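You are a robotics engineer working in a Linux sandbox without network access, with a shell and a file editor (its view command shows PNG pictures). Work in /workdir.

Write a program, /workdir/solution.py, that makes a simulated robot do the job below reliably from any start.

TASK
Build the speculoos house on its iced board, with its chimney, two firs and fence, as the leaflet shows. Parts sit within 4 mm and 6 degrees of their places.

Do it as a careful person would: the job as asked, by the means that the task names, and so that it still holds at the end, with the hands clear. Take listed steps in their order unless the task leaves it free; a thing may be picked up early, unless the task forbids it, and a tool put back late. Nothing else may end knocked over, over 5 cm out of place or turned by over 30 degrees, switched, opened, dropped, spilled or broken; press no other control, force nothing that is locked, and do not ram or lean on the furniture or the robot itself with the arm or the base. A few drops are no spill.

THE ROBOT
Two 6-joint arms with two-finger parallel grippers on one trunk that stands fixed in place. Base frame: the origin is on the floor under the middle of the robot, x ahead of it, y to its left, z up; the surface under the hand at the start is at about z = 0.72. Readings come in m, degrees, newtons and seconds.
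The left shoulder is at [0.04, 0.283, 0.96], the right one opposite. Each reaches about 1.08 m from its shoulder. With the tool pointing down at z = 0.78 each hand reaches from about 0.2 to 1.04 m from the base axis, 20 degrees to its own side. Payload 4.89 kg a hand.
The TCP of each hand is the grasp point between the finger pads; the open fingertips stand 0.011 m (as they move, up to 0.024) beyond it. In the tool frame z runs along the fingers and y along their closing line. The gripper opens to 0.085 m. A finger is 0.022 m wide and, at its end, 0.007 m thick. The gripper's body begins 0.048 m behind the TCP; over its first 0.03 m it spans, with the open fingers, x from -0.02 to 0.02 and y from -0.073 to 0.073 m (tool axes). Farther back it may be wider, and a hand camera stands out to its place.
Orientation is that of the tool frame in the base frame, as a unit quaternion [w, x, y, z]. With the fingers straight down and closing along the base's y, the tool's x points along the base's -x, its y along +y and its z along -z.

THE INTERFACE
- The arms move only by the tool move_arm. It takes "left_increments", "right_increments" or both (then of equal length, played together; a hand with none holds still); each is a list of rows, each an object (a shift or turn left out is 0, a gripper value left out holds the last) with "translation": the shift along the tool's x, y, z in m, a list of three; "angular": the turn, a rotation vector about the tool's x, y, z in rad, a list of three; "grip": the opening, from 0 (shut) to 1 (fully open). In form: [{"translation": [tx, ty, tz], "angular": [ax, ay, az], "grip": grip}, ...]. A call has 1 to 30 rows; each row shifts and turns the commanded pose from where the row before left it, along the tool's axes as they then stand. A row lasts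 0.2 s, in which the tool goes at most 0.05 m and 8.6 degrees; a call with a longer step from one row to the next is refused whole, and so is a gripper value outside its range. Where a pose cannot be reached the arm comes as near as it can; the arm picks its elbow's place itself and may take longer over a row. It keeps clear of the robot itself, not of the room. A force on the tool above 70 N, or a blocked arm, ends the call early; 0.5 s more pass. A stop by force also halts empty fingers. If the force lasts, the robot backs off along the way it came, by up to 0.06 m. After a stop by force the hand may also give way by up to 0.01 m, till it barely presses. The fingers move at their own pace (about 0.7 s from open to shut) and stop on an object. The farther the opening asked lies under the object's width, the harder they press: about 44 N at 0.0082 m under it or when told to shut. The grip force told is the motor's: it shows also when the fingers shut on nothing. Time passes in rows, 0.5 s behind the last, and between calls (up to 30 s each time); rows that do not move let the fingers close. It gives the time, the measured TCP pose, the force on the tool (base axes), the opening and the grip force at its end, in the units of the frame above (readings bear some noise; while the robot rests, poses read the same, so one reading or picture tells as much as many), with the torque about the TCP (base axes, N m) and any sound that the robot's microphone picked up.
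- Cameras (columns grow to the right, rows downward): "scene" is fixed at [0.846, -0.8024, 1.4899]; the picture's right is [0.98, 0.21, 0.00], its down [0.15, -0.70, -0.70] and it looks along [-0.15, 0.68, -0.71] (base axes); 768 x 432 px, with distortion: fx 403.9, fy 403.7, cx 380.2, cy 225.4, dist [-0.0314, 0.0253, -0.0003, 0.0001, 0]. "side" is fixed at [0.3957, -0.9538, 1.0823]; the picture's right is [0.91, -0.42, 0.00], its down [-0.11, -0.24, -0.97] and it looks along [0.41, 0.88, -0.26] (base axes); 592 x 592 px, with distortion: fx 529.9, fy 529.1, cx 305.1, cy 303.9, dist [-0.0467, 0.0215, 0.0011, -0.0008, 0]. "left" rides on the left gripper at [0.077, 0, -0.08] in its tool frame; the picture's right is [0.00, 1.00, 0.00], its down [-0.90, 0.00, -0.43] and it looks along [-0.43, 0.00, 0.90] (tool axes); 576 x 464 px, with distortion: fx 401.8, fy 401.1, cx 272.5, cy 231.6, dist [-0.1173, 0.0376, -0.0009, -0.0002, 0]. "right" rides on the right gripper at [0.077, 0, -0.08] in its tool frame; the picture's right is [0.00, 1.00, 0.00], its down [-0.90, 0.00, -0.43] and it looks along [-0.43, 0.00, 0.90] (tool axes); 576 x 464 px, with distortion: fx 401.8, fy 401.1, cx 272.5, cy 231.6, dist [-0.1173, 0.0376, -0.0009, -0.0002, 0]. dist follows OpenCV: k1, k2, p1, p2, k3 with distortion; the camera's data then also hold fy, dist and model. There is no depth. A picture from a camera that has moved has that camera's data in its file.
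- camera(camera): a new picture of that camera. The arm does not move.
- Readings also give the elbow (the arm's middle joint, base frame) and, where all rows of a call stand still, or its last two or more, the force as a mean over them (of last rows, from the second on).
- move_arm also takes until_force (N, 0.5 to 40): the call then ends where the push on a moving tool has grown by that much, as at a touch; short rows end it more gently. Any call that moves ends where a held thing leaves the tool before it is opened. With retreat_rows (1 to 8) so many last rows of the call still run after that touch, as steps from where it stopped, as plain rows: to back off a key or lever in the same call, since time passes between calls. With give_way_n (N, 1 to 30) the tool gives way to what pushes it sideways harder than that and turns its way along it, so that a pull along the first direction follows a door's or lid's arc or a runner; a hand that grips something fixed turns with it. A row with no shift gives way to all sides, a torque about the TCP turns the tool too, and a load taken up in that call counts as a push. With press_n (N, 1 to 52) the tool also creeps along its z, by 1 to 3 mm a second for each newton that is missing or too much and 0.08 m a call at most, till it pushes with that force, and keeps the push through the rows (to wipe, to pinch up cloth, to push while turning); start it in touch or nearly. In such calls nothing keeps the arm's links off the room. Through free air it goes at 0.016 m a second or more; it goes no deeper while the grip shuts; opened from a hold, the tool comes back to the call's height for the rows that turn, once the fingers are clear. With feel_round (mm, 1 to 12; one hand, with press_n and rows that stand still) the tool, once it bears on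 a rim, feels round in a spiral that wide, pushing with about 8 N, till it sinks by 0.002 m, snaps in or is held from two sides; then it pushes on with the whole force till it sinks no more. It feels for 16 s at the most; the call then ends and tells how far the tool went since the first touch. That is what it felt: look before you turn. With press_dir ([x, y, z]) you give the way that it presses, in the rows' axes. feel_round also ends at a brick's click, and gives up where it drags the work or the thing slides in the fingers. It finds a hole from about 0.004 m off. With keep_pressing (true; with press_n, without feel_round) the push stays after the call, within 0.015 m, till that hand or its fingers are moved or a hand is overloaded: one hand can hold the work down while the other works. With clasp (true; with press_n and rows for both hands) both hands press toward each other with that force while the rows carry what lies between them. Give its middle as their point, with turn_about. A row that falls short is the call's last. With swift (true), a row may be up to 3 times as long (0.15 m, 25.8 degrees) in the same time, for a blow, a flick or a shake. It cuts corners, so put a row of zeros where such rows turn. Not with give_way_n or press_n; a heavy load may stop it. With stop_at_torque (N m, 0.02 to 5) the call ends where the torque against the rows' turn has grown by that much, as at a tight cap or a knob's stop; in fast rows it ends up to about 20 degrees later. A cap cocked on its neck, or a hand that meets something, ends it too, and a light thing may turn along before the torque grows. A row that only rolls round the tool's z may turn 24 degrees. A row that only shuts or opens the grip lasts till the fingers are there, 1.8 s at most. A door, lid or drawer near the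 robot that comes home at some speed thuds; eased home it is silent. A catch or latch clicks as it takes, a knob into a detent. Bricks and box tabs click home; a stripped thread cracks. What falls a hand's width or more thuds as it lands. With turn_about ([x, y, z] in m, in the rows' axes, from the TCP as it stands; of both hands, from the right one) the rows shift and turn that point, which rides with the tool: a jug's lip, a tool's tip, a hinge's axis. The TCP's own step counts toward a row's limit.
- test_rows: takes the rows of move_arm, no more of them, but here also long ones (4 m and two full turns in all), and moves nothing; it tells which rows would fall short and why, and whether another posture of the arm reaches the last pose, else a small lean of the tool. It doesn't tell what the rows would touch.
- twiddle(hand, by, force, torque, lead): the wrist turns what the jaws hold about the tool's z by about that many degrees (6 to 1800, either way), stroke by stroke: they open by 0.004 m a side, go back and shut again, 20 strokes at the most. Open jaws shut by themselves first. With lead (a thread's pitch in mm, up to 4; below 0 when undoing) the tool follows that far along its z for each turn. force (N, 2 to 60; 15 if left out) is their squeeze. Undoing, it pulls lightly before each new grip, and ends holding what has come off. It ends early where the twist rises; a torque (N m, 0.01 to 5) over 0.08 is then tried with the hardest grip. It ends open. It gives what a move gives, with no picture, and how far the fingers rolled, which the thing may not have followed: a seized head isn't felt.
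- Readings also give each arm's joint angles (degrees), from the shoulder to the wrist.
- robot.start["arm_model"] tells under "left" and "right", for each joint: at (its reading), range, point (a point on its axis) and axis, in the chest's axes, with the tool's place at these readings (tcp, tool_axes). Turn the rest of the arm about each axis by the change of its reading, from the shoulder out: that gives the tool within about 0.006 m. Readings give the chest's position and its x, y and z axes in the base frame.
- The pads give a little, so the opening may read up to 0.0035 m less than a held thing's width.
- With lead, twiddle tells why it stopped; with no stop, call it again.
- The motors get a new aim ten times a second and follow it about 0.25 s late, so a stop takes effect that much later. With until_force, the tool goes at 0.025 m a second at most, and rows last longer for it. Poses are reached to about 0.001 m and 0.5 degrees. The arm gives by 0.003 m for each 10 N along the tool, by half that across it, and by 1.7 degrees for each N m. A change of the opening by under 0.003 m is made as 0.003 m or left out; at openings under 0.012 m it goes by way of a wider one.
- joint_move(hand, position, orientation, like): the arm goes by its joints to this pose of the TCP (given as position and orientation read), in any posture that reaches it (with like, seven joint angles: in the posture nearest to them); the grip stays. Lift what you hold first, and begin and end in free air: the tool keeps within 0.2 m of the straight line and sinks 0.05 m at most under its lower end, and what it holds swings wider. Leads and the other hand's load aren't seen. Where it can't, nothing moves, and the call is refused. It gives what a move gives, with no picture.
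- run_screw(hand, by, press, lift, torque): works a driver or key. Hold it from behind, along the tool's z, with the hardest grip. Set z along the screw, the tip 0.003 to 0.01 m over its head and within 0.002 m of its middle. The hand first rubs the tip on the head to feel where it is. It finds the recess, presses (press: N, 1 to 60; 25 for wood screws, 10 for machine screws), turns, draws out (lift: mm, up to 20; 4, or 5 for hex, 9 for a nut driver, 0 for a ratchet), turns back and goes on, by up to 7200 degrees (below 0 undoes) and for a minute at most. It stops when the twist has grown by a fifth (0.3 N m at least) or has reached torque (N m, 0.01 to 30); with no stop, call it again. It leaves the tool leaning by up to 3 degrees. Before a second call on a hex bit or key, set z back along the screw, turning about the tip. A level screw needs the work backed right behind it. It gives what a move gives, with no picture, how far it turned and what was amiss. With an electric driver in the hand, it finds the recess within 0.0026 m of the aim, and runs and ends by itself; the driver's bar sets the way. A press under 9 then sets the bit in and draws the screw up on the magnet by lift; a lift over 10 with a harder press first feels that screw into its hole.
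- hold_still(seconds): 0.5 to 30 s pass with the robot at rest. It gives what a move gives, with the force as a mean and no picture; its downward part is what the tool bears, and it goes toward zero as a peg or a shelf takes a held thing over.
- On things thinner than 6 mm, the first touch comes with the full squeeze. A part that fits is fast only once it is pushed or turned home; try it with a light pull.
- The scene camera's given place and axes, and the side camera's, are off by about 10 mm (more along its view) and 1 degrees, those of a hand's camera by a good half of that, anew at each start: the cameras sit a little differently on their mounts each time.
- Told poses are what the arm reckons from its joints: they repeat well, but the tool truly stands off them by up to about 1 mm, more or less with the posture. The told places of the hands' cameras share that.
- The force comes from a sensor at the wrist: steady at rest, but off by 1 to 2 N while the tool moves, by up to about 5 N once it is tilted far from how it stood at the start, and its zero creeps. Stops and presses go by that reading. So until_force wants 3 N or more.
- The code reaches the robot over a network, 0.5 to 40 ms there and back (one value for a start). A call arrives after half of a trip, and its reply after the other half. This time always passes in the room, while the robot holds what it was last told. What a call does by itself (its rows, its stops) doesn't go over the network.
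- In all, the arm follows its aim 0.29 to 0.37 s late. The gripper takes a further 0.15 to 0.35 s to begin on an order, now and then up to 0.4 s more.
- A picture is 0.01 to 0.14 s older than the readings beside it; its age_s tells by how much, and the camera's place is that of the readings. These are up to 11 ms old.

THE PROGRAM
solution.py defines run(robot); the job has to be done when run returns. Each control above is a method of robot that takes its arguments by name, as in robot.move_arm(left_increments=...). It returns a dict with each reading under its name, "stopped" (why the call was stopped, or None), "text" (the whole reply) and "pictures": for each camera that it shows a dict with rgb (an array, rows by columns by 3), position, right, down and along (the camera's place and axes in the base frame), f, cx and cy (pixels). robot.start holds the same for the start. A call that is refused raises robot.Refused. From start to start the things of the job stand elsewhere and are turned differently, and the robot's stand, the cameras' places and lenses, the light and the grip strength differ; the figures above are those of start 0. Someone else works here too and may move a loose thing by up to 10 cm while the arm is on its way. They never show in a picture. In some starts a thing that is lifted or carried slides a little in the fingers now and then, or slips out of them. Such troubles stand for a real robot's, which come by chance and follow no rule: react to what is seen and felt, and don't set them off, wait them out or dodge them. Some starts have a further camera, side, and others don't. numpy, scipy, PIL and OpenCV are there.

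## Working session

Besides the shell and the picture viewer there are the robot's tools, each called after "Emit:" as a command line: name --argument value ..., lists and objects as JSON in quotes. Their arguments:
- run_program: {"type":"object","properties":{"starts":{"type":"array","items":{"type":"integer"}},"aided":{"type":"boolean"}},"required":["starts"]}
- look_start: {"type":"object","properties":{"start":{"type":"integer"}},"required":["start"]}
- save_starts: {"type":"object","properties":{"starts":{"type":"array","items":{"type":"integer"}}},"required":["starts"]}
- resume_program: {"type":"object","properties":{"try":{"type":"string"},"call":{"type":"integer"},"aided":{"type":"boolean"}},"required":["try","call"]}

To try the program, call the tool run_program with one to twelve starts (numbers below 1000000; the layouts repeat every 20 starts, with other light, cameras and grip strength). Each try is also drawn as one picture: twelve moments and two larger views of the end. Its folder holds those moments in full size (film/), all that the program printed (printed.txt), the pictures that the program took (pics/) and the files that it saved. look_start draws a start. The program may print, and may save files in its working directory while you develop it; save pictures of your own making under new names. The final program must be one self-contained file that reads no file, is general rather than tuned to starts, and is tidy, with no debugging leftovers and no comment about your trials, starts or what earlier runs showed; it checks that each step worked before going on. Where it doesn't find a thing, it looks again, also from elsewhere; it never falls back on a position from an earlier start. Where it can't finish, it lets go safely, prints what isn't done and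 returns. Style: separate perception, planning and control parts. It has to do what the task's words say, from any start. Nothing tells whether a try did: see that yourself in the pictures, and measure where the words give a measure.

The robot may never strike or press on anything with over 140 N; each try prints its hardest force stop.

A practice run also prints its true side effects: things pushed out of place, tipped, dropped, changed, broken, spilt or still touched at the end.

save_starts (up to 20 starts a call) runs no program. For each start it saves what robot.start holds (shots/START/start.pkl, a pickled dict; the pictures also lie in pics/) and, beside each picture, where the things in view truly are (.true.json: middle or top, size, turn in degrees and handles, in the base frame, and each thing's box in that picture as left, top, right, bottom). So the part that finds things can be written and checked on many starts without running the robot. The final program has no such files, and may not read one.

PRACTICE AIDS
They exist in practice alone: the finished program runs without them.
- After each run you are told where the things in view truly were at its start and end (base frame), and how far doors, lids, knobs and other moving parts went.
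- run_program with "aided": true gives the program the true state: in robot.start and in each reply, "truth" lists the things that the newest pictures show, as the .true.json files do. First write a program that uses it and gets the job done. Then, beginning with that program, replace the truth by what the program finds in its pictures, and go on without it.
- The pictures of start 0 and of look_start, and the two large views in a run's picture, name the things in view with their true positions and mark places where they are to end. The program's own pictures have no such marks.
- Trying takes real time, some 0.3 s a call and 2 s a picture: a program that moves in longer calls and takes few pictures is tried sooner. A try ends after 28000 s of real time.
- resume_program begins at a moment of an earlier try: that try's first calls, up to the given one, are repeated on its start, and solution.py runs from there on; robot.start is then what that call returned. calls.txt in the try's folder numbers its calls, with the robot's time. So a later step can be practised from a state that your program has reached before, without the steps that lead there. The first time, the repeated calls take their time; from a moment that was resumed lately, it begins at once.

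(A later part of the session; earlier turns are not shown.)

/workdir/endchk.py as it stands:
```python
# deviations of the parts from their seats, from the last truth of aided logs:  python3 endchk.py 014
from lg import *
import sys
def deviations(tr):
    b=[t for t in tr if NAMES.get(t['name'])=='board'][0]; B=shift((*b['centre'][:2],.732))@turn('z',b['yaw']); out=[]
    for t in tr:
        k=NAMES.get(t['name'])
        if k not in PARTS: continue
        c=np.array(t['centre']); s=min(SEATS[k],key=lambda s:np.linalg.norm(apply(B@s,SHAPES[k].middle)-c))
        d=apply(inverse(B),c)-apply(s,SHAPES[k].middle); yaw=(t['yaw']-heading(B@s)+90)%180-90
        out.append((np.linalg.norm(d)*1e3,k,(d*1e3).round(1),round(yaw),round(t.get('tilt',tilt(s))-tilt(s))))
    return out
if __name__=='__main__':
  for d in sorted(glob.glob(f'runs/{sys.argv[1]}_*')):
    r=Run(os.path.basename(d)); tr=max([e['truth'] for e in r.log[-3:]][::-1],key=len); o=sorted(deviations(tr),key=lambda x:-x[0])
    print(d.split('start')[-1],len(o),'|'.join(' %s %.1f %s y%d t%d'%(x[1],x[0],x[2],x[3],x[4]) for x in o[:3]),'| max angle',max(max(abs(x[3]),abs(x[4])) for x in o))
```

Emit:
run_program --starts '[190,191,192,193,194,195,196,197,198,199,200,205]' --aided false

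```text
start 190: the program ran to its end; ended at 1079 s after 701 calls; force stops 0; side effects: none; picture: runs/019_start190/film.png
truly, at the start (base frame, m): iced cake board middle [0.631, 0.056, 0.731], turned 89.0 degrees; door gable middle [0.721, 0.362, 0.791], turned -91.0 degrees; window gable middle [0.771, 0.361, 0.791], turned -91.0 degrees; biscuit side wall middle [0.671, 0.364, 0.767], turned -91.0 degrees; biscuit fence middle [0.567, 0.412, 0.749], turned -91.0 degrees; biscuit roof half middle [0.524, -0.324, 0.74], turned -79.0 degrees; forked fir half middle [0.672, -0.19, 0.766], turned -90.0 degrees; pointed fir half middle [0.772, -0.19, 0.773], turned -90.0 degrees; biscuit side wall middle [0.621, 0.365, 0.767], turned -91.0 degrees; biscuit fence middle [0.565, 0.32, 0.749], turned -91.0 degrees; biscuit roof half middle [0.769, -0.305, 0.741], turned -164.0 degrees; forked fir half middle [0.622, -0.19, 0.766], turned -90.0 degrees; pointed fir half middle [0.722, -0.19, 0.773], turned -90.0 degrees; biscuit chimney middle [0.583, -0.175, 0.751], turned -22.0 degrees; biscuit roof rack middle [0.672, -0.245, 0.731], turned -90.0 degrees; biscuit wall rack middle [0.666, 0.364, 0.731], turned -91.0 degrees
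truly, at the end (base frame, m): iced cake board middle [0.631, 0.056, 0.731], turned 88.0 degrees; door gable middle [0.644, 0.055, 0.794], turned 88.0 degrees; window gable middle [0.564, 0.058, 0.794], turned 88.0 degrees; biscuit side wall middle [0.606, 0.1, 0.77], turned 178.0 degrees; biscuit fence middle [0.711, 0.116, 0.752], turned 88.0 degrees; biscuit roof half middle [0.604, 0.099, 0.835], turned 88.0 degrees; forked fir half middle [0.628, -0.062, 0.769], turned -92.0 degrees; pointed fir half middle [0.628, -0.061, 0.776], turned 178.0 degrees; biscuit side wall middle [0.603, 0.014, 0.771], turned 178.0 degrees; biscuit fence middle [0.707, -0.008, 0.752], turned 88.0 degrees; biscuit roof half middle [0.602, 0.014, 0.835], turned -92.0 degrees; forked fir half middle [0.605, 0.175, 0.769], turned -92.0 degrees; pointed fir half middle [0.605, 0.175, 0.776], turned 178.0 degrees; biscuit chimney middle [0.603, 0.057, 0.873], turned 88.0 degrees; red napkin middle [0.648, -0.472, 0.736], its own corners [[0.632, -0.408, 0.722], [0.589, -0.504, 0.74], [0.631, -0.611, 0.716], [0.744, -0.45, 0.721]], 32% lying open

start 191: the program ran to its end; ended at 1181 s after 740 calls; force stops 0; side effects: none; picture: runs/019_start191/film.png
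truly, at the start (base frame, m): iced cake board middle [0.783, -0.089, 0.731], turned -99.0 degrees; door gable middle [0.823, 0.222, 0.791], turned -85.0 degrees; window gable middle [0.873, 0.227, 0.791], turned -85.0 degrees; biscuit side wall middle [0.773, 0.217, 0.767], turned -85.0 degrees; biscuit fence middle [0.664, 0.254, 0.749], turned -85.0 degrees; biscuit roof half middle [0.603, -0.451, 0.739], turned 121.0 degrees; forked fir half middle [0.772, -0.34, 0.766], turned -90.0 degrees; pointed fir half middle [0.872, -0.34, 0.773], turned -90.0 degrees; biscuit side wall middle [0.723, 0.213, 0.767], turned -85.0 degrees; biscuit fence middle [0.673, 0.162, 0.749], turned -85.0 degrees; biscuit roof half middle [0.753, -0.484, 0.741], turned 96.0 degrees; forked fir half middle [0.722, -0.34, 0.766], turned -90.0 degrees; pointed fir half middle [0.822, -0.34, 0.773], turned -90.0 degrees; biscuit chimney middle [0.657, -0.306, 0.751], turned -113.0 degrees; biscuit roof rack middle [0.772, -0.395, 0.731], turned -90.0 degrees; biscuit wall rack middle [0.768, 0.217, 0.731], turned -85.0 degrees
truly, at the end (base frame, m): iced cake board middle [0.783, -0.089, 0.731], turned -99.0 degrees; door gable middle [0.771, -0.088, 0.794], turned -98.0 degrees; window gable middle [0.85, -0.1, 0.794], turned -98.0 degrees; biscuit side wall middle [0.816, -0.052, 0.77], turned -8.0 degrees; biscuit fence middle [0.696, -0.138, 0.752], turned -99.0 degrees; biscuit roof half middle [0.816, -0.052, 0.835], turned 82.0 degrees; forked fir half middle [0.801, 0.027, 0.769], turned 81.0 degrees; pointed fir half middle [0.794, -0.21, 0.776], turned -9.0 degrees; biscuit side wall middle [0.804, -0.136, 0.77], turned 172.0 degrees; biscuit fence middle [0.714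, -0.016, 0.752], turned -99.0 degrees; biscuit roof half middle [0.803, -0.136, 0.835], turned -98.0 degrees; forked fir half middle [0.795, -0.21, 0.769], turned 81.0 degrees; pointed fir half middle [0.801, 0.027, 0.776], turned -9.0 degrees; biscuit chimney middle [0.811, -0.094, 0.873], turned -98.0 degrees

start 192: the program ran to its end; ended at 1067 s after 694 calls; force stops 0; side effects: none; picture: runs/019_start192/film.png
truly, at the start (base frame, m): iced cake board middle [0.757, -0.048, 0.731], turned -92.0 degrees; door gable middle [0.779, 0.279, 0.791], turned -86.0 degrees; window gable middle [0.829, 0.283, 0.791], turned -86.0 degrees; biscuit side wall middle [0.73, 0.275, 0.767], turned -86.0 degrees; biscuit fence middle [0.621, 0.313, 0.749], turned -86.0 degrees; biscuit roof half middle [0.668, -0.42, 0.741], turned 110.0 degrees; forked fir half middle [0.719, -0.29, 0.766], turned -90.0 degrees; pointed fir half middle [0.819, -0.289, 0.773], turned -90.0 degrees; biscuit side wall middle [0.68, 0.271, 0.767], turned -86.0 degrees; biscuit fence middle [0.629, 0.221, 0.749], turned -86.0 degrees; biscuit roof half middle [0.859, -0.413, 0.741], turned 96.0 degrees; forked fir half middle [0.669, -0.29, 0.766], turned -90.0 degrees; pointed fir half middle [0.769, -0.289, 0.773], turned -90.0 degrees; biscuit chimney middle [0.626, -0.254, 0.751], turned 20.0 degrees; biscuit roof rack middle [0.72, -0.345, 0.731], turned -90.0 degrees; biscuit wall rack middle [0.725, 0.274, 0.731], turned -86.0 degrees
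truly, at the end (base frame, m): iced cake board middle [0.757, -0.048, 0.731], turned -92.0 degrees; door gable middle [0.745, -0.049, 0.794], turned -92.0 degrees; window gable middle [0.825, -0.051, 0.794], turned -92.0 degrees; biscuit side wall middle [0.785, -0.007, 0.77], turned -2.0 degrees; biscuit fence middle [0.677, -0.109, 0.752], turned -91.0 degrees; biscuit roof half middle [0.785, -0.008, 0.835], turned 88.0 degrees; forked fir half middle [0.76, 0.069, 0.769], turned 88.0 degrees; pointed fir half middle [0.76, 0.07, 0.776], turned -2.0 degrees; biscuit side wall middle [0.783, -0.092, 0.77], turned -2.0 degrees; biscuit fence middle [0.681, 0.016, 0.752], turned -92.0 degrees; biscuit roof half middle [0.783, -0.092, 0.835], turned -92.0 degrees; forked fir half middle [0.783, -0.167, 0.769], turned 88.0 degrees; pointed fir half middle [0.783, -0.167, 0.776], turned -1.0 degrees; biscuit chimney middle [0.784, -0.05, 0.873], turned 88.0 degrees

start 193: the program ran to its end; ended at 1016 s after 648 calls; force stops 0; side effects: none; picture: runs/019_start193/film.png
truly, at the start (base frame, m): iced cake board middle [0.678, 0.013, 0.731], turned -94.0 degrees; door gable middle [0.726, 0.304, 0.791], turned -94.0 degrees; window gable middle [0.775, 0.301, 0.791], turned -94.0 degrees; biscuit side wall middle [0.676, 0.307, 0.767], turned -94.0 degrees; biscuit fence middle [0.574, 0.36, 0.749], turned -94.0 degrees; biscuit roof half middle [0.514, -0.364, 0.739], turned -29.0 degrees; forked fir half middle [0.669, -0.239, 0.766], turned -86.0 degrees; pointed fir half middle [0.769, -0.232, 0.773], turned -86.0 degrees; biscuit side wall middle [0.626, 0.311, 0.767], turned -94.0 degrees; biscuit fence middle [0.568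, 0.268, 0.749], turned -94.0 degrees; biscuit roof half middle [0.742, -0.339, 0.741], turned -86.0 degrees; forked fir half middle [0.619, -0.243, 0.766], turned -86.0 degrees; pointed fir half middle [0.719, -0.235, 0.773], turned -86.0 degrees; biscuit chimney middle [0.553, -0.208, 0.751], turned 70.0 degrees; biscuit wall rack middle [0.671, 0.308, 0.731], turned -94.0 degrees; biscuit roof rack middle [0.673, -0.294, 0.731], turned -86.0 degrees
truly, at the end (base frame, m): iced cake board middle [0.678, 0.013, 0.731], turned -94.0 degrees; door gable middle [0.665, 0.014, 0.794], turned 86.0 degrees; window gable middle [0.745, 0.008, 0.794], turned 86.0 degrees; biscuit side wall middle [0.708, 0.053, 0.77], turned 176.0 degrees; biscuit fence middle [0.604, 0.08, 0.752], turned 86.0 degrees; biscuit roof half middle [0.708, 0.053, 0.835], turned 86.0 degrees; forked fir half middle [0.686, 0.131, 0.769], turned 86.0 degrees; pointed fir half middle [0.699, -0.106, 0.776], turned -4.0 degrees; biscuit side wall middle [0.702, -0.032, 0.77], turned 176.0 degrees; biscuit fence middle [0.596, -0.044, 0.752], turned 86.0 degrees; biscuit roof half middle [0.702, -0.031, 0.835], turned -94.0 degrees; forked fir half middle [0.699, -0.106, 0.769], turned 86.0 degrees; pointed fir half middle [0.686, 0.131, 0.776], turned 176.0 degrees; biscuit chimney middle [0.706, 0.011, 0.873], turned 86.0 degrees; yellow t-shirt middle [0.661, 0.555, 0.755], its own corners (two of the hem, then the upper outer ends) [[0.574, 0.534, 0.729], [0.655, 0.519, 0.722], [0.739, 0.484, 0.721], [0.62, 0.639, 0.727]], the middle of its top edge [0.746, 0.59, 0.731], 21% lying open; red napkin middle [0.648, -0.522, 0.736], its own corners [[0.632, -0.458, 0.722], [0.589, -0.554, 0.74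], [0.631, -0.661, 0.716], [0.744, -0.5, 0.721]], 32% lying open

start 194: the program ran to its end; ended at 1057 s after 670 calls; force stops 0; side effects: none; picture: runs/019_start194/film.png
truly, at the start (base frame, m): iced cake board middle [0.592, -0.133, 0.731], turned 2.0 degrees; door gable middle [0.73, 0.114, 0.791], turned -87.0 degrees; window gable middle [0.779, 0.116, 0.791], turned -87.0 degrees; biscuit side wall middle [0.68, 0.111, 0.767], turned -87.0 degrees; biscuit fence middle [0.572, 0.152, 0.749], turned -87.0 degrees; biscuit roof half middle [0.56, -0.514, 0.741], turned -101.0 degrees; forked fir half middle [0.669, -0.396, 0.766], turned -90.0 degrees; pointed fir half middle [0.769, -0.397, 0.773], turned -90.0 degrees; biscuit side wall middle [0.63, 0.108, 0.767], turned -87.0 degrees; biscuit fence middle [0.577, 0.06, 0.749], turned -87.0 degrees; biscuit roof half middle [0.789, -0.515, 0.741], turned 110.0 degrees; forked fir half middle [0.619, -0.396, 0.766], turned -90.0 degrees; pointed fir half middle [0.719, -0.396, 0.773], turned -90.0 degrees; biscuit chimney middle [0.543, -0.371, 0.751], turned -41.0 degrees; biscuit roof rack middle [0.669, -0.451, 0.731], turned -90.0 degrees; biscuit wall rack middle [0.675, 0.111, 0.731], turned -87.0 degrees
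truly, at the end (base frame, m): iced cake board middle [0.592, -0.133, 0.731], turned 2.0 degrees; door gable middle [0.593, -0.145, 0.794], turned 2.0 degrees; window gable middle [0.589, -0.065, 0.794], turned 2.0 degrees; biscuit side wall middle [0.633, -0.104, 0.771], turned -87.0 degrees; biscuit fence middle [0.657, -0.208, 0.752], turned 3.0 degrees; biscuit roof half middle [0.633, -0.103, 0.835], turned 3.0 degrees; forked fir half middle [0.709, -0.098, 0.769], turned 2.0 degrees; pointed fir half middle [0.71, -0.098, 0.776], turned 92.0 degrees; biscuit side wall middle [0.548, -0.107, 0.77], turned -87.0 degrees; biscuit fence middle [0.533, -0.213, 0.752], turned 3.0 degrees; biscuit roof half middle [0.549, -0.107, 0.835], turned -177.0 degrees; forked fir half middle [0.474, -0.138, 0.769], turned 2.0 degrees; pointed fir half middle [0.475, -0.138, 0.776], turned 92.0 degrees; biscuit chimney middle [0.591, -0.105, 0.873], turned 3.0 degrees; yellow t-shirt middle [0.661, 0.405, 0.755], its own corners (two of the hem, then the upper outer ends) [[0.574, 0.384, 0.729], [0.655, 0.369, 0.722], [0.739, 0.334, 0.721], [0.62, 0.489, 0.727]], the middle of its top edge [0.746, 0.44, 0.731], 21% lying open

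start 195: the program ran to its end; ended at 1021 s after 672 calls; force stops 0; side effects: none; picture: runs/019_start195/film.png
truly, at the start (base frame, m): iced cake board middle [0.632, -0.066, 0.731], turned 165.0 degrees; door gable middle [0.725, 0.201, 0.791], turned -87.0 degrees; window gable middle [0.775, 0.204, 0.791], turned -87.0 degrees; biscuit side wall middle [0.675, 0.199, 0.767], turned -87.0 degrees; biscuit fence middle [0.568, 0.24, 0.749], turned -87.0 degrees; biscuit roof half middle [0.544, -0.431, 0.741], turned 81.0 degrees; forked fir half middle [0.672, -0.29, 0.766], turned -90.0 degrees; pointed fir half middle [0.772, -0.29, 0.773], turned -90.0 degrees; biscuit side wall middle [0.625, 0.196, 0.767], turned -87.0 degrees; biscuit fence middle [0.572, 0.148, 0.749], turned -87.0 degrees; biscuit roof half middle [0.737, -0.395, 0.741], turned -90.0 degrees; forked fir half middle [0.622, -0.29, 0.766], turned -90.0 degrees; pointed fir half middle [0.722, -0.29, 0.773], turned -90.0 degrees; biscuit chimney middle [0.549, -0.299, 0.751], turned -58.0 degrees; biscuit roof rack middle [0.672, -0.345, 0.731], turned -90.0 degrees; biscuit wall rack middle [0.67, 0.199, 0.731], turned -87.0 degrees
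truly, at the end (base frame, m): iced cake board middle [0.632, -0.066, 0.731], turned 165.0 degrees; door gable middle [0.635, -0.054, 0.794], turned -16.0 degrees; window gable middle [0.614, -0.131, 0.794], turned -16.0 degrees; biscuit side wall middle [0.666, -0.104, 0.77], turned -106.0 degrees; biscuit fence middle [0.712, -0.007, 0.752], turned -15.0 degrees; biscuit roof half middle [0.584, -0.08, 0.835], turned 165.0 degrees; forked fir half middle [0.746, -0.097, 0.769], turned -15.0 degrees; pointed fir half middle [0.51, -0.063, 0.776], turned 75.0 degrees; biscuit side wall middle [0.583, -0.081, 0.77], turned -105.0 degrees; biscuit fence middle [0.592, 0.026, 0.752], turned -16.0 degrees; biscuit roof half middle [0.665, -0.103, 0.835], turned -16.0 degrees; forked fir half middle [0.51, -0.063, 0.769], turned -15.0 degrees; pointed fir half middle [0.746, -0.096, 0.776], turned 75.0 degrees; biscuit chimney middle [0.624, -0.093, 0.873], turned -16.0 degrees; yellow t-shirt middle [0.661, 0.505, 0.755], its own corners (two of the hem, then the upper outer ends) [[0.574, 0.484, 0.729], [0.655, 0.469, 0.722], [0.739, 0.434, 0.721], [0.62, 0.589, 0.727]], the middle of its top edge [0.746, 0.54, 0.731], 21% lying open

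start 196: the program ran to its end; ended at 1035 s after 670 calls; force stops 0; side effects: none; picture: runs/019_start196/film.png
truly, at the start (base frame, m): iced cake board middle [0.751, 0.04, 0.731], turned 177.0 degrees; door gable middle [0.875, 0.351, 0.791], turned -82.0 degrees; window gable middle [0.924, 0.358, 0.791], turned -82.0 degrees; biscuit side wall middle [0.825, 0.345, 0.767], turned -82.0 degrees; biscuit fence middle [0.715, 0.376, 0.749], turned -82.0 degrees; biscuit roof half middle [0.653, -0.288, 0.739], turned -103.0 degrees; forked fir half middle [0.819, -0.175, 0.766], turned -92.0 degrees; pointed fir half middle [0.919, -0.178, 0.773], turned -92.0 degrees; biscuit side wall middle [0.776, 0.338, 0.767], turned -82.0 degrees; biscuit fence middle [0.727, 0.285, 0.749], turned -82.0 degrees; biscuit roof half middle [0.907, -0.304, 0.741], turned -14.0 degrees; forked fir half middle [0.769, -0.174, 0.766], turned -92.0 degrees; pointed fir half middle [0.869, -0.177, 0.773], turned -92.0 degrees; biscuit chimney middle [0.716, -0.172, 0.751], turned -92.0 degrees; biscuit roof rack middle [0.817, -0.23, 0.731], turned -92.0 degrees; biscuit wall rack middle [0.82, 0.344, 0.731], turned -82.0 degrees
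truly, at the end (base frame, m): iced cake board middle [0.751, 0.041, 0.731], turned 177.0 degrees; door gable middle [0.751, 0.053, 0.794], turned -4.0 degrees; window gable middle [0.746, -0.027, 0.794], turned -4.0 degrees; biscuit side wall middle [0.792, 0.01, 0.77], turned -94.0 degrees; biscuit fence middle [0.817, 0.115, 0.752], turned 177.0 degrees; biscuit roof half middle [0.706, 0.016, 0.835], turned 176.0 degrees; forked fir half middle [0.631, 0.018, 0.769], turned 176.0 degrees; pointed fir half middle [0.631, 0.017, 0.776], turned -93.0 degrees; biscuit side wall middle [0.706, 0.016, 0.77], turned -93.0 degrees; biscuit fence middle [0.693, 0.122, 0.752], turned -4.0 degrees; biscuit roof half middle [0.791, 0.011, 0.835], turned -4.0 degrees; forked fir half middle [0.868, 0.034, 0.769], turned 177.0 degrees; pointed fir half middle [0.868, 0.034, 0.776], turned -93.0 degrees; biscuit chimney middle [0.749, 0.013, 0.873], turned -4.0 degrees

start 197: the program ran to its end; ended at 1151 s after 751 calls; force stops 0; side effects: none; picture: runs/019_start197/film.png
truly, at the start (base frame, m): iced cake board middle [0.846, -0.08, 0.731], turned -87.0 degrees; door gable middle [0.877, 0.2, 0.791], turned -90.0 degrees; window gable middle [0.927, 0.2, 0.791], turned -90.0 degrees; biscuit side wall middle [0.827, 0.2, 0.767], turned -90.0 degrees; biscuit fence middle [0.722, 0.246, 0.749], turned -90.0 degrees; biscuit roof half middle [0.7, -0.456, 0.741], turned 105.0 degrees; forked fir half middle [0.822, -0.34, 0.766], turned -90.0 degrees; pointed fir half middle [0.922, -0.34, 0.773], turned -90.0 degrees; biscuit side wall middle [0.777, 0.2, 0.767], turned -90.0 degrees; biscuit fence middle [0.722, 0.154, 0.749],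 turned -90.0 degrees; biscuit roof half middle [0.961, -0.496, 0.741], turned 178.0 degrees; forked fir half middle [0.772, -0.34, 0.766], turned -90.0 degrees; pointed fir half middle [0.872, -0.34, 0.773], turned -90.0 degrees; biscuit chimney middle [0.729, -0.325, 0.751], turned 41.0 degrees; biscuit roof rack middle [0.822, -0.395, 0.731], turned -90.0 degrees; biscuit wall rack middle [0.822, 0.2, 0.731], turned -90.0 degrees
truly, at the end (base frame, m): iced cake board middle [0.846, -0.08, 0.731], turned -87.0 degrees; door gable middle [0.833, -0.08, 0.794], turned -87.0 degrees; window gable middle [0.913, -0.077, 0.794], turned -87.0 degrees; biscuit side wall middle [0.871, -0.036, 0.77], turned 2.0 degrees; biscuit fence middle [0.765, -0.021, 0.752], turned -88.0 degrees; biscuit roof half middle [0.871, -0.037, 0.835], turned 93.0 degrees; forked fir half middle [0.881, -0.197, 0.769], turned 93.0 degrees; pointed fir half middle [0.88, -0.197, 0.776], turned 3.0 degrees; biscuit side wall middle [0.875, -0.121, 0.77], turned -177.0 degrees; biscuit fence middle [0.771, -0.146, 0.752], turned -88.0 degrees; biscuit roof half middle [0.874, -0.121, 0.835], turned -87.0 degrees; forked fir half middle [0.84, 0.038, 0.769], turned 92.0 degrees; pointed fir half middle [0.84, 0.038, 0.776], turned 2.0 degrees; biscuit chimney middle [0.873, -0.079, 0.873], turned 93.0 degrees

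start 198: the program ran to its end; ended at 1413 s after 954 calls; force stops 0; side effects: none; picture: runs/019_start198/film.png
truly, at the start (base frame, m): iced cake board middle [0.701, 0.014, 0.731], turned -91.0 degrees; door gable middle [0.719, 0.315, 0.791], turned -88.0 degrees; window gable middle [0.769, 0.317, 0.791], turned -88.0 degrees; biscuit side wall middle [0.67, 0.313, 0.767], turned -88.0 degrees; biscuit fence middle [0.563, 0.354, 0.749], turned -88.0 degrees; biscuit roof half middle [0.607, -0.345, 0.741], turned -90.0 degrees; forked fir half middle [0.672, -0.24, 0.766], turned -90.0 degrees; pointed fir half middle [0.772, -0.24, 0.773], turned -90.0 degrees; biscuit side wall middle [0.62, 0.311, 0.767], turned -88.0 degrees; biscuit fence middle [0.567, 0.263, 0.749], turned -88.0 degrees; biscuit roof half middle [0.737, -0.345, 0.741], turned -90.0 degrees; forked fir half middle [0.622, -0.24, 0.766], turned -90.0 degrees; pointed fir half middle [0.722, -0.24, 0.773], turned -90.0 degrees; biscuit chimney middle [0.435, -0.289, 0.742], turned -30.0 degrees; biscuit wall rack middle [0.665, 0.313, 0.731], turned -88.0 degrees; yellow t-shirt middle [0.661, 0.555, 0.755], its own corners (two of the hem, then the upper outer ends) [[0.574, 0.534, 0.729], [0.655, 0.519, 0.722], [0.739, 0.484, 0.721], [0.62, 0.639, 0.727]], the middle of its top edge [0.746, 0.59, 0.731], 21% lying open
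truly, at the end (base frame, m): iced cake board middle [0.701, 0.014, 0.731], turned -91.0 degrees; door gable middle [0.689, 0.014, 0.794], turned 89.0 degrees; window gable middle [0.769, 0.013, 0.794], turned 89.0 degrees; biscuit side wall middle [0.729, -0.029, 0.77], turned 179.0 degrees; biscuit fence middle [0.623, 0.077, 0.752], turned 90.0 degrees; biscuit roof half middle [0.729, 0.056, 0.835], turned 89.0 degrees; forked fir half middle [0.729, -0.104, 0.769], turned -91.0 degrees; pointed fir half middle [0.729, -0.104, 0.776], turned 179.0 degrees; biscuit side wall middle [0.729, 0.056, 0.77], turned -1.0 degrees; biscuit fence middle [0.622, -0.046, 0.752], turned -91.0 degrees; biscuit roof half middle [0.729, -0.028, 0.835], turned -91.0 degrees; forked fir half middle [0.701, 0.131, 0.769], turned -91.0 degrees; pointed fir half middle [0.702, 0.132, 0.776], turned 179.0 degrees; biscuit chimney middle [0.729, 0.014, 0.873], turned 89.0 degrees; yellow t-shirt middle [0.661, 0.555, 0.755], its own corners (two of the hem, then the upper outer ends) [[0.574, 0.534, 0.729], [0.655, 0.519, 0.722], [0.739, 0.484, 0.721], [0.62, 0.639, 0.727]], the middle of its top edge [0.746, 0.59, 0.731], 21% lying open; red napkin middle [0.648, -0.522, 0.736], its own corners [[0.632, -0.458, 0.722], [0.589, -0.554, 0.74], [0.631, -0.661, 0.716], [0.744, -0.5, 0.721]], 32% lying open

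start 199: the program ran to its end; ended at 1415 s after 948 calls; force stops 0; side effects: none; picture: runs/019_start199/film.png
truly, at the start (base frame, m): iced cake board middle [0.706, 0.029, 0.731], turned -90.0 degrees; door gable middle [0.727, 0.3, 0.791], turned -90.0 degrees; window gable middle [0.777, 0.3, 0.791], turned -90.0 degrees; biscuit side wall middle [0.677, 0.3, 0.767], turned -90.0 degrees; biscuit fence middle [0.572, 0.346, 0.749], turned -90.0 degrees; biscuit roof half middle [0.586, -0.357, 0.741], turned -107.0 degrees; forked fir half middle [0.668, -0.231, 0.766], turned -93.0 degrees; pointed fir half middle [0.768, -0.236, 0.773], turned -93.0 degrees; biscuit side wall middle [0.627, 0.3, 0.767], turned -90.0 degrees; biscuit fence middle [0.572, 0.254, 0.749], turned -90.0 degrees; biscuit roof half middle [0.797, -0.362, 0.741], turned 101.0 degrees; forked fir half middle [0.618, -0.229, 0.766], turned -93.0 degrees; pointed fir half middle [0.718, -0.234, 0.773], turned -93.0 degrees; biscuit chimney middle [0.565, -0.227, 0.751], turned -93.0 degrees; biscuit wall rack middle [0.672, 0.3, 0.731], turned -90.0 degrees; biscuit roof rack middle [0.665, -0.286, 0.731], turned -93.0 degrees
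truly, at the end (base frame, m): iced cake board middle [0.706, 0.029, 0.731], turned -90.0 degrees; door gable middle [0.694, 0.028, 0.794], turned 90.0 degrees; window gable middle [0.774, 0.028, 0.794], turned 90.0 degrees; biscuit side wall middle [0.735, 0.072, 0.77], turned 180.0 degrees; biscuit fence middle [0.629, -0.032, 0.752], turned -90.0 degrees; biscuit roof half middle [0.733, -0.014, 0.835], turned -90.0 degrees; forked fir half middle [0.735, -0.089, 0.769], turned -91.0 degrees; pointed fir half middle [0.735, -0.089, 0.776], turned 179.0 degrees; biscuit side wall middle [0.734, -0.015, 0.77], turned 180.0 degrees; biscuit fence middle [0.628, 0.091, 0.752], turned -90.0 degrees; biscuit roof half middle [0.733, 0.07, 0.835], turned 90.0 degrees; forked fir half middle [0.706, 0.147, 0.769], turned -90.0 degrees; pointed fir half middle [0.706, 0.147, 0.776], turned 180.0 degrees; biscuit chimney middle [0.733, 0.028, 0.873], turned -90.0 degrees; yellow t-shirt middle [0.661, 0.555, 0.755], its own corners (two of the hem, then the upper outer ends) [[0.574, 0.534, 0.729], [0.655, 0.519, 0.722], [0.739, 0.484, 0.721], [0.62, 0.639, 0.727]], the middle of its top edge [0.746, 0.59, 0.731], 21% lying open; red napkin middle [0.648, -0.522, 0.736], its own corners [[0.632, -0.458, 0.722], [0.589, -0.554, 0.74], [0.631, -0.661, 0.716], [0.744, -0.5, 0.721]], 32% lying open

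start 200: the program ran to its end; ended at 1259 s after 820 calls; force stops 0; side effects: none; picture: runs/019_start200/film.png
truly, at the start (base frame, m): iced cake board middle [0.696, -0.039, 0.731], turned 90.0 degrees; door gable middle [0.83, 0.261, 0.791], turned -88.0 degrees; window gable middle [0.88, 0.262, 0.791], turned -88.0 degrees; biscuit side wall middle [0.78, 0.259, 0.767], turned -88.0 degrees; biscuit fence middle [0.673, 0.3, 0.749], turned -88.0 degrees; biscuit roof half middle [0.707, -0.395, 0.741], turned -90.0 degrees; forked fir half middle [0.772, -0.29, 0.766], turned -90.0 degrees; pointed fir half middle [0.872, -0.29, 0.773], turned -90.0 degrees; biscuit side wall middle [0.73, 0.257, 0.767], turned -88.0 degrees; biscuit fence middle [0.677, 0.209, 0.749], turned -88.0 degrees; biscuit roof half middle [0.894, -0.41, 0.741], turned -34.0 degrees; forked fir half middle [0.722, -0.29, 0.766], turned -90.0 degrees; pointed fir half middle [0.822, -0.29, 0.773], turned -90.0 degrees; biscuit chimney middle [0.609, -0.392, 0.742], turned -52.0 degrees; biscuit roof rack middle [0.772, -0.345, 0.731], turned -90.0 degrees; biscuit wall rack middle [0.775, 0.258, 0.731], turned -88.0 degrees
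truly, at the end (base frame, m): iced cake board middle [0.696, -0.039, 0.731], turned 90.0 degrees; door gable middle [0.709, -0.039, 0.794], turned -90.0 degrees; window gable middle [0.629, -0.038, 0.794], turned -90.0 degrees; biscuit side wall middle [0.67, 0.005, 0.77], turned 0.0 degrees; biscuit fence middle [0.775, -0.101, 0.752], turned -90.0 degrees; biscuit roof half middle [0.669, 0.004, 0.835], turned 90.0 degrees; forked fir half middle [0.697, -0.157, 0.769], turned 90.0 degrees; pointed fir half middle [0.697, -0.157, 0.776], turned 180.0 degrees; biscuit side wall middle [0.669, -0.081, 0.771], turned 0.0 degrees; biscuit fence middle [0.775, 0.023, 0.752], turned 90.0 degrees; biscuit roof half middle [0.668, -0.081, 0.835], turned -90.0 degrees; forked fir half middle [0.667, 0.079, 0.769], turned 90.0 degrees; pointed fir half middle [0.666, 0.079, 0.776], turned 0.0 degrees; biscuit chimney middle [0.669, -0.039, 0.873], turned 90.0 degrees

start 205: the program ran to its end; ended at 1134 s after 740 calls; force stops 0; side effects: none; picture: runs/019_start205/film.png
truly, at the start (base frame, m): iced cake board middle [0.577, -0.194, 0.731], turned 0.0 degrees; door gable middle [0.724, 0.167, 0.791], turned -90.0 degrees; window gable middle [0.774, 0.167, 0.791], turned -90.0 degrees; biscuit side wall middle [0.674, 0.167, 0.767], turned -90.0 degrees; biscuit fence middle [0.569, 0.212, 0.749], turned -90.0 degrees; biscuit roof half middle [0.546, -0.481, 0.741], turned -110.0 degrees; forked fir half middle [0.667, -0.379, 0.766], turned -91.0 degrees; pointed fir half middle [0.767, -0.381, 0.773], turned -91.0 degrees; biscuit side wall middle [0.624, 0.166, 0.767], turned -90.0 degrees; biscuit fence middle [0.569,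 0.12, 0.749], turned -90.0 degrees; biscuit roof half middle [0.767, -0.491, 0.741], turned 5.0 degrees; forked fir half middle [0.617, -0.378, 0.766], turned -91.0 degrees; pointed fir half middle [0.717, -0.38, 0.773], turned -91.0 degrees; biscuit chimney middle [0.532, -0.361, 0.746], turned -14.0 degrees; biscuit wall rack middle [0.669, 0.167, 0.731], turned -90.0 degrees; biscuit roof rack middle [0.666, -0.434, 0.731], turned -91.0 degrees
truly, at the end (base frame, m): iced cake board middle [0.577, -0.194, 0.731], turned 1.0 degrees; door gable middle [0.578, -0.206, 0.794], turned 1.0 degrees; window gable middle [0.576, -0.127, 0.794], turned 1.0 degrees; biscuit side wall middle [0.533, -0.167, 0.77], turned -89.0 degrees; biscuit fence middle [0.515, -0.273, 0.752], turned 1.0 degrees; biscuit roof half middle [0.535, -0.168, 0.835], turned -179.0 degrees; forked fir half middle [0.695, -0.163, 0.769], turned 2.0 degrees; pointed fir half middle [0.459, -0.195, 0.776], turned 91.0 degrees; biscuit side wall middle [0.62, -0.166, 0.77], turned -89.0 degrees; biscuit fence middle [0.639, -0.271, 0.752], turned -179.0 degrees; biscuit roof half middle [0.619, -0.166, 0.835], turned 1.0 degrees; forked fir half middle [0.459, -0.195, 0.769], turned 1.0 degrees; pointed fir half middle [0.695, -0.163, 0.776], turned 92.0 degrees; biscuit chimney middle [0.577, -0.167, 0.873], turned 1.0 degrees; yellow t-shirt middle [0.661, 0.405, 0.755], its own corners (two of the hem, then the upper outer ends) [[0.574, 0.384, 0.729], [0.654, 0.37, 0.722], [0.739, 0.334, 0.721], [0.62, 0.489, 0.727]], the middle of its top edge [0.745, 0.44, 0.731], 21% lying open
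```

```bash
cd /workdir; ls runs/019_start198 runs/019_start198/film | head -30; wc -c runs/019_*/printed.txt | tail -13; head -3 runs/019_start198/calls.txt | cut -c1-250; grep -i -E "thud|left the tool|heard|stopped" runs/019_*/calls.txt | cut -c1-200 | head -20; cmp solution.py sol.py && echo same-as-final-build
```

```text
runs/019_start198:
calls.txt
film
film.png
pics
printed.txt
solution.py

runs/019_start198/film:
00_0s.png
01_48s.png
02_80s.png
03_140s.png
04_224s.png
05_351s.png
06_487s.png
07_675s.png
08_832s.png
09_1029s.png
10_1206s.png
11_1413s.png
0 runs/019_start190/printed.txt
0 runs/019_start191/printed.txt
0 runs/019_start192/printed.txt
0 runs/019_start193/printed.txt
0 runs/019_start194/printed.txt
0 runs/019_start195/printed.txt
0 runs/019_start196/printed.txt
0 runs/019_start197/printed.txt
0 runs/019_start198/printed.txt
0 runs/019_start199/printed.txt
0 runs/019_start200/printed.txt
0 runs/019_start205/printed.txt
0 total
1 1.1 s move_arm
2 1.9 s move_arm
3 3.0 s move_arm
same-as-final-build
```

```bash
cd /workdir && cat > t48.py <<'EOF'
# end truth of batch 019 as told (mm, degrees): board; door, window, wall, fence, roof, forked, pointed, wall, fence, roof, forked, pointed, chimney
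from endchk import *
E={190:"631 56 731 88;644 55 794 88;564 58 794 88;606 100 770 178;711 116 752 88;604 99 835 88;628 -62 769 -92;628 -61 776 178;603 14 771 178;707 -8 752 88;602 14 835 -92;605 175 769 -92;605 175 776 178;603 57 873 88",
191:"783 -89 731 -99;771 -88 794 -98;850 -100 794 -98;816 -52 770 -8;696 -138 752 -99;816 -52 835 82;801 27 769 81;794 -210 776 -9;804 -136 770 172;714 -16 752 -99;803 -136 835 -98;795 -210 769 81;801 27 776 -9;811 -94 873 -98",
192:"757 -48 731 -92;745 -49 794 -92;825 -51 794 -92;785 -7 770 -2;677 -109 752 -91;785 -8 835 88;760 69 769 88;760 70 776 -2;783 -92 770 -2;681 16 752 -92;783 -92 835 -92;783 -167 769 88;783 -167 776 -1;784 -50 873 88",
193:"678 13 731 -94;665 14 794 86;745 8 794 86;708 53 770 176;604 80 752 86;708 53 835 86;686 131 769 86;699 -106 776 -4;702 -32 770 176;596 -44 752 86;702 -31 835 -94;699 -106 769 86;686 131 776 176;706 11 873 86",
194:"592 -133 731 2;593 -145 794 2;589 -65 794 2;633 -104 771 -87;657 -208 752 3;633 -103 835 3;709 -98 769 2;710 -98 776 92;548 -107 770 -87;533 -213 752 3;549 -107 835 -177;474 -138 769 2;475 -138 776 92;591 -105 873 3",
195:"632 -66 731 165;635 -54 794 -16;614 -131 794 -16;666 -104 770 -106;712 -7 752 -15;584 -80 835 165;746 -97 769 -15;510 -63 776 75;583 -81 770 -105;592 26 752 -16;665 -103 835 -16;510 -63 769 -15;746 -96 776 75;624 -93 873 -16",
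196:"751 41 731 177;751 53 794 -4;746 -27 794 -4;792 10 770 -94;817 115 752 177;706 16 835 176;631 18 769 176;631 17 776 -93;706 16 770 -93;693 122 752 -4;791 11 835 -4;868 34 769 177;868 34 776 -93;749 13 873 -4",
197:"846 -80 731 -87;833 -80 794 -87;913 -77 794 -87;871 -36 770 2;765 -21 752 -88;871 -37 835 93;881 -197 769 93;880 -197 776 3;875 -121 770 -177;771 -146 752 -88;874 -121 835 -87;840 38 769 92;840 38 776 2;873 -79 873 93",
198:"701 14 731 -91;689 14 794 89;769 13 794 89;729 -29 770 179;623 77 752 90;729 56 835 89;729 -104 769 -91;729 -104 776 179;729 56 770 -1;622 -46 752 -91;729 -28 835 -91;701 131 769 -91;702 132 776 179;729 14 873 89",
199:"706 29 731 -90;694 28 794 90;774 28 794 90;735 72 770 180;629 -32 752 -90;733 -14 835 -90;735 -89 769 -91;735 -89 776 179;734 -15 770 180;628 91 752 -90;733 70 835 90;706 147 769 -90;706 147 776 180;733 28 873 -90",
200:"696 -39 731 90;709 -39 794 -90;629 -38 794 -90;670 5 770 0;775 -101 752 -90;669 4 835 90;697 -157 769 90;697 -157 776 180;669 -81 771 0;775 23 752 90;668 -81 835 -90;667 79 769 90;666 79 776 0;669 -39 873 90",
205:"577 -194 731 1;578 -206 794 1;576 -127 794 1;533 -167 770 -89;515 -273 752 1;535 -168 835 -179;695 -163 769 2;459 -195 776 91;620 -166 770 -89;639 -271 752 -179;619 -166 835 1;459 -195 769 1;695 -163 776 92;577 -167 873 1"}
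K=['board','door gable','window gable']+['side wall','fence','roof','forked fir','pointed fir']*2+['chimney']; N={v:k for k,v in NAMES.items()}
for s,t in E.items():
    rows=[list(map(float,r.split())) for r in t.split(';')]
    o=deviations([dict(name=N[k],centre=np.array(r[:3])/1e3,yaw=r[3]) for k,r in zip(K,rows)]); w=max(o,key=lambda x:x[0])
    print(s,len(o),'worst %s %.1f mm'%(w[1],w[0]),'max dz %.1f'%max(abs(x[2][2]) for x in o),'max yaw',max(abs(x[3]) for x in o))
EOF
python3 t48.py
```

```text
190 13 worst roof 1.6 mm max dz 0.7 max yaw 0
191 13 worst roof 2.0 mm max dz 0.7 max yaw 1
192 13 worst side wall 1.9 mm max dz 0.7 max yaw 1
193 13 worst side wall 1.4 mm max dz 0.7 max yaw 0
194 13 worst pointed fir 1.4 mm max dz 0.7 max yaw 1
195 13 worst roof 2.4 mm max dz 0.7 max yaw 1
196 13 worst roof 2.2 mm max dz 0.7 max yaw 1
197 13 worst roof 2.4 mm max dz 0.7 max yaw 1
198 13 worst forked fir 2.3 mm max dz 0.7 max yaw 1
199 13 worst roof 1.8 mm max dz 0.7 max yaw 1
200 13 worst side wall 2.3 mm max dz 0.7 max yaw 0
205 13 worst fence 1.4 mm max dz 0.7 max yaw 1
```

View /workdir/runs/019_start198/film.png

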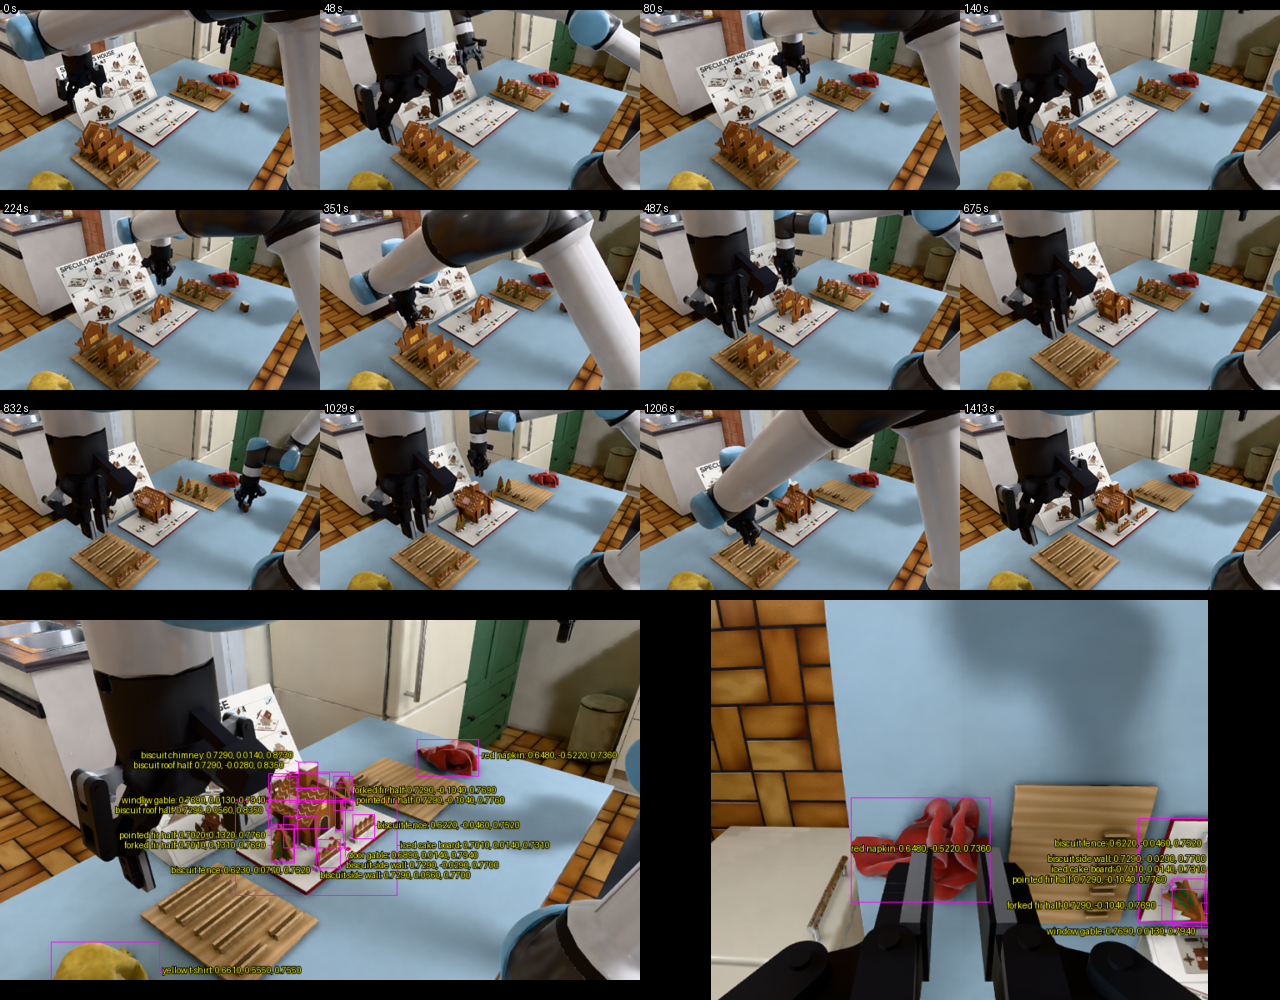

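```bash
cd /workdir; cmp solution.py sol.py && echo same; ls keep | tail -5; ls runs | grep ^019; for d in runs/019_*; do echo $d $(wc -l < $d/calls.txt) $(tail -1 $d/calls.txt | cut -c1-80) pics=$(ls $d/pics | grep -c png) printed=$(wc -c < $d/printed.txt); done; head -20 runs/019_start198/calls.txt | cut -c1-200; ls runs/019_start198
```

```text
same
src_015
src_016
src_017
src_018
src_019
019_start190
019_start191
019_start192
019_start193
019_start194
019_start195
019_start196
019_start197
019_start198
019_start199
019_start200
019_start205
runs/019_start190 701 701 1078.9 s hold_still pics=102 printed=0
runs/019_start191 740 740 1180.6 s hold_still pics=107 printed=0
runs/019_start192 694 694 1067.2 s hold_still pics=102 printed=0
runs/019_start193 648 648 1016.1 s move_arm pics=101 printed=0
runs/019_start194 670 670 1057.4 s move_arm pics=101 printed=0
runs/019_start195 672 672 1020.6 s hold_still pics=101 printed=0
runs/019_start196 670 670 1034.9 s hold_still pics=102 printed=0
runs/019_start197 751 751 1150.5 s hold_still pics=109 printed=0
runs/019_start198 954 954 1413.2 s hold_still pics=124 printed=0
runs/019_start199 948 948 1414.5 s hold_still pics=137 printed=0
runs/019_start200 820 820 1258.8 s hold_still pics=108 printed=0
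runs/019_start205 740 740 1133.9 s hold_still pics=109 printed=0
1 1.1 s move_arm
2 1.9 s move_arm
3 3.0 s move_arm
4 5.6 s move_arm
5 6.6 s hold_still
6 7.6 s hold_still
7 8.9 s move_arm
8 10.7 s move_arm
9 11.7 s hold_still
10 12.7 s hold_still
11 12.7 s camera
12 16.4 s move_arm
13 17.4 s hold_still
14 18.4 s hold_still
15 19.5 s move_arm
16 20.3 s move_arm
17 24.2 s move_arm
18 25.2 s hold_still
19 26.2 s hold_still
20 26.2 s camera
calls.txt
film
film.png
pics
printed.txt
solution.py
```

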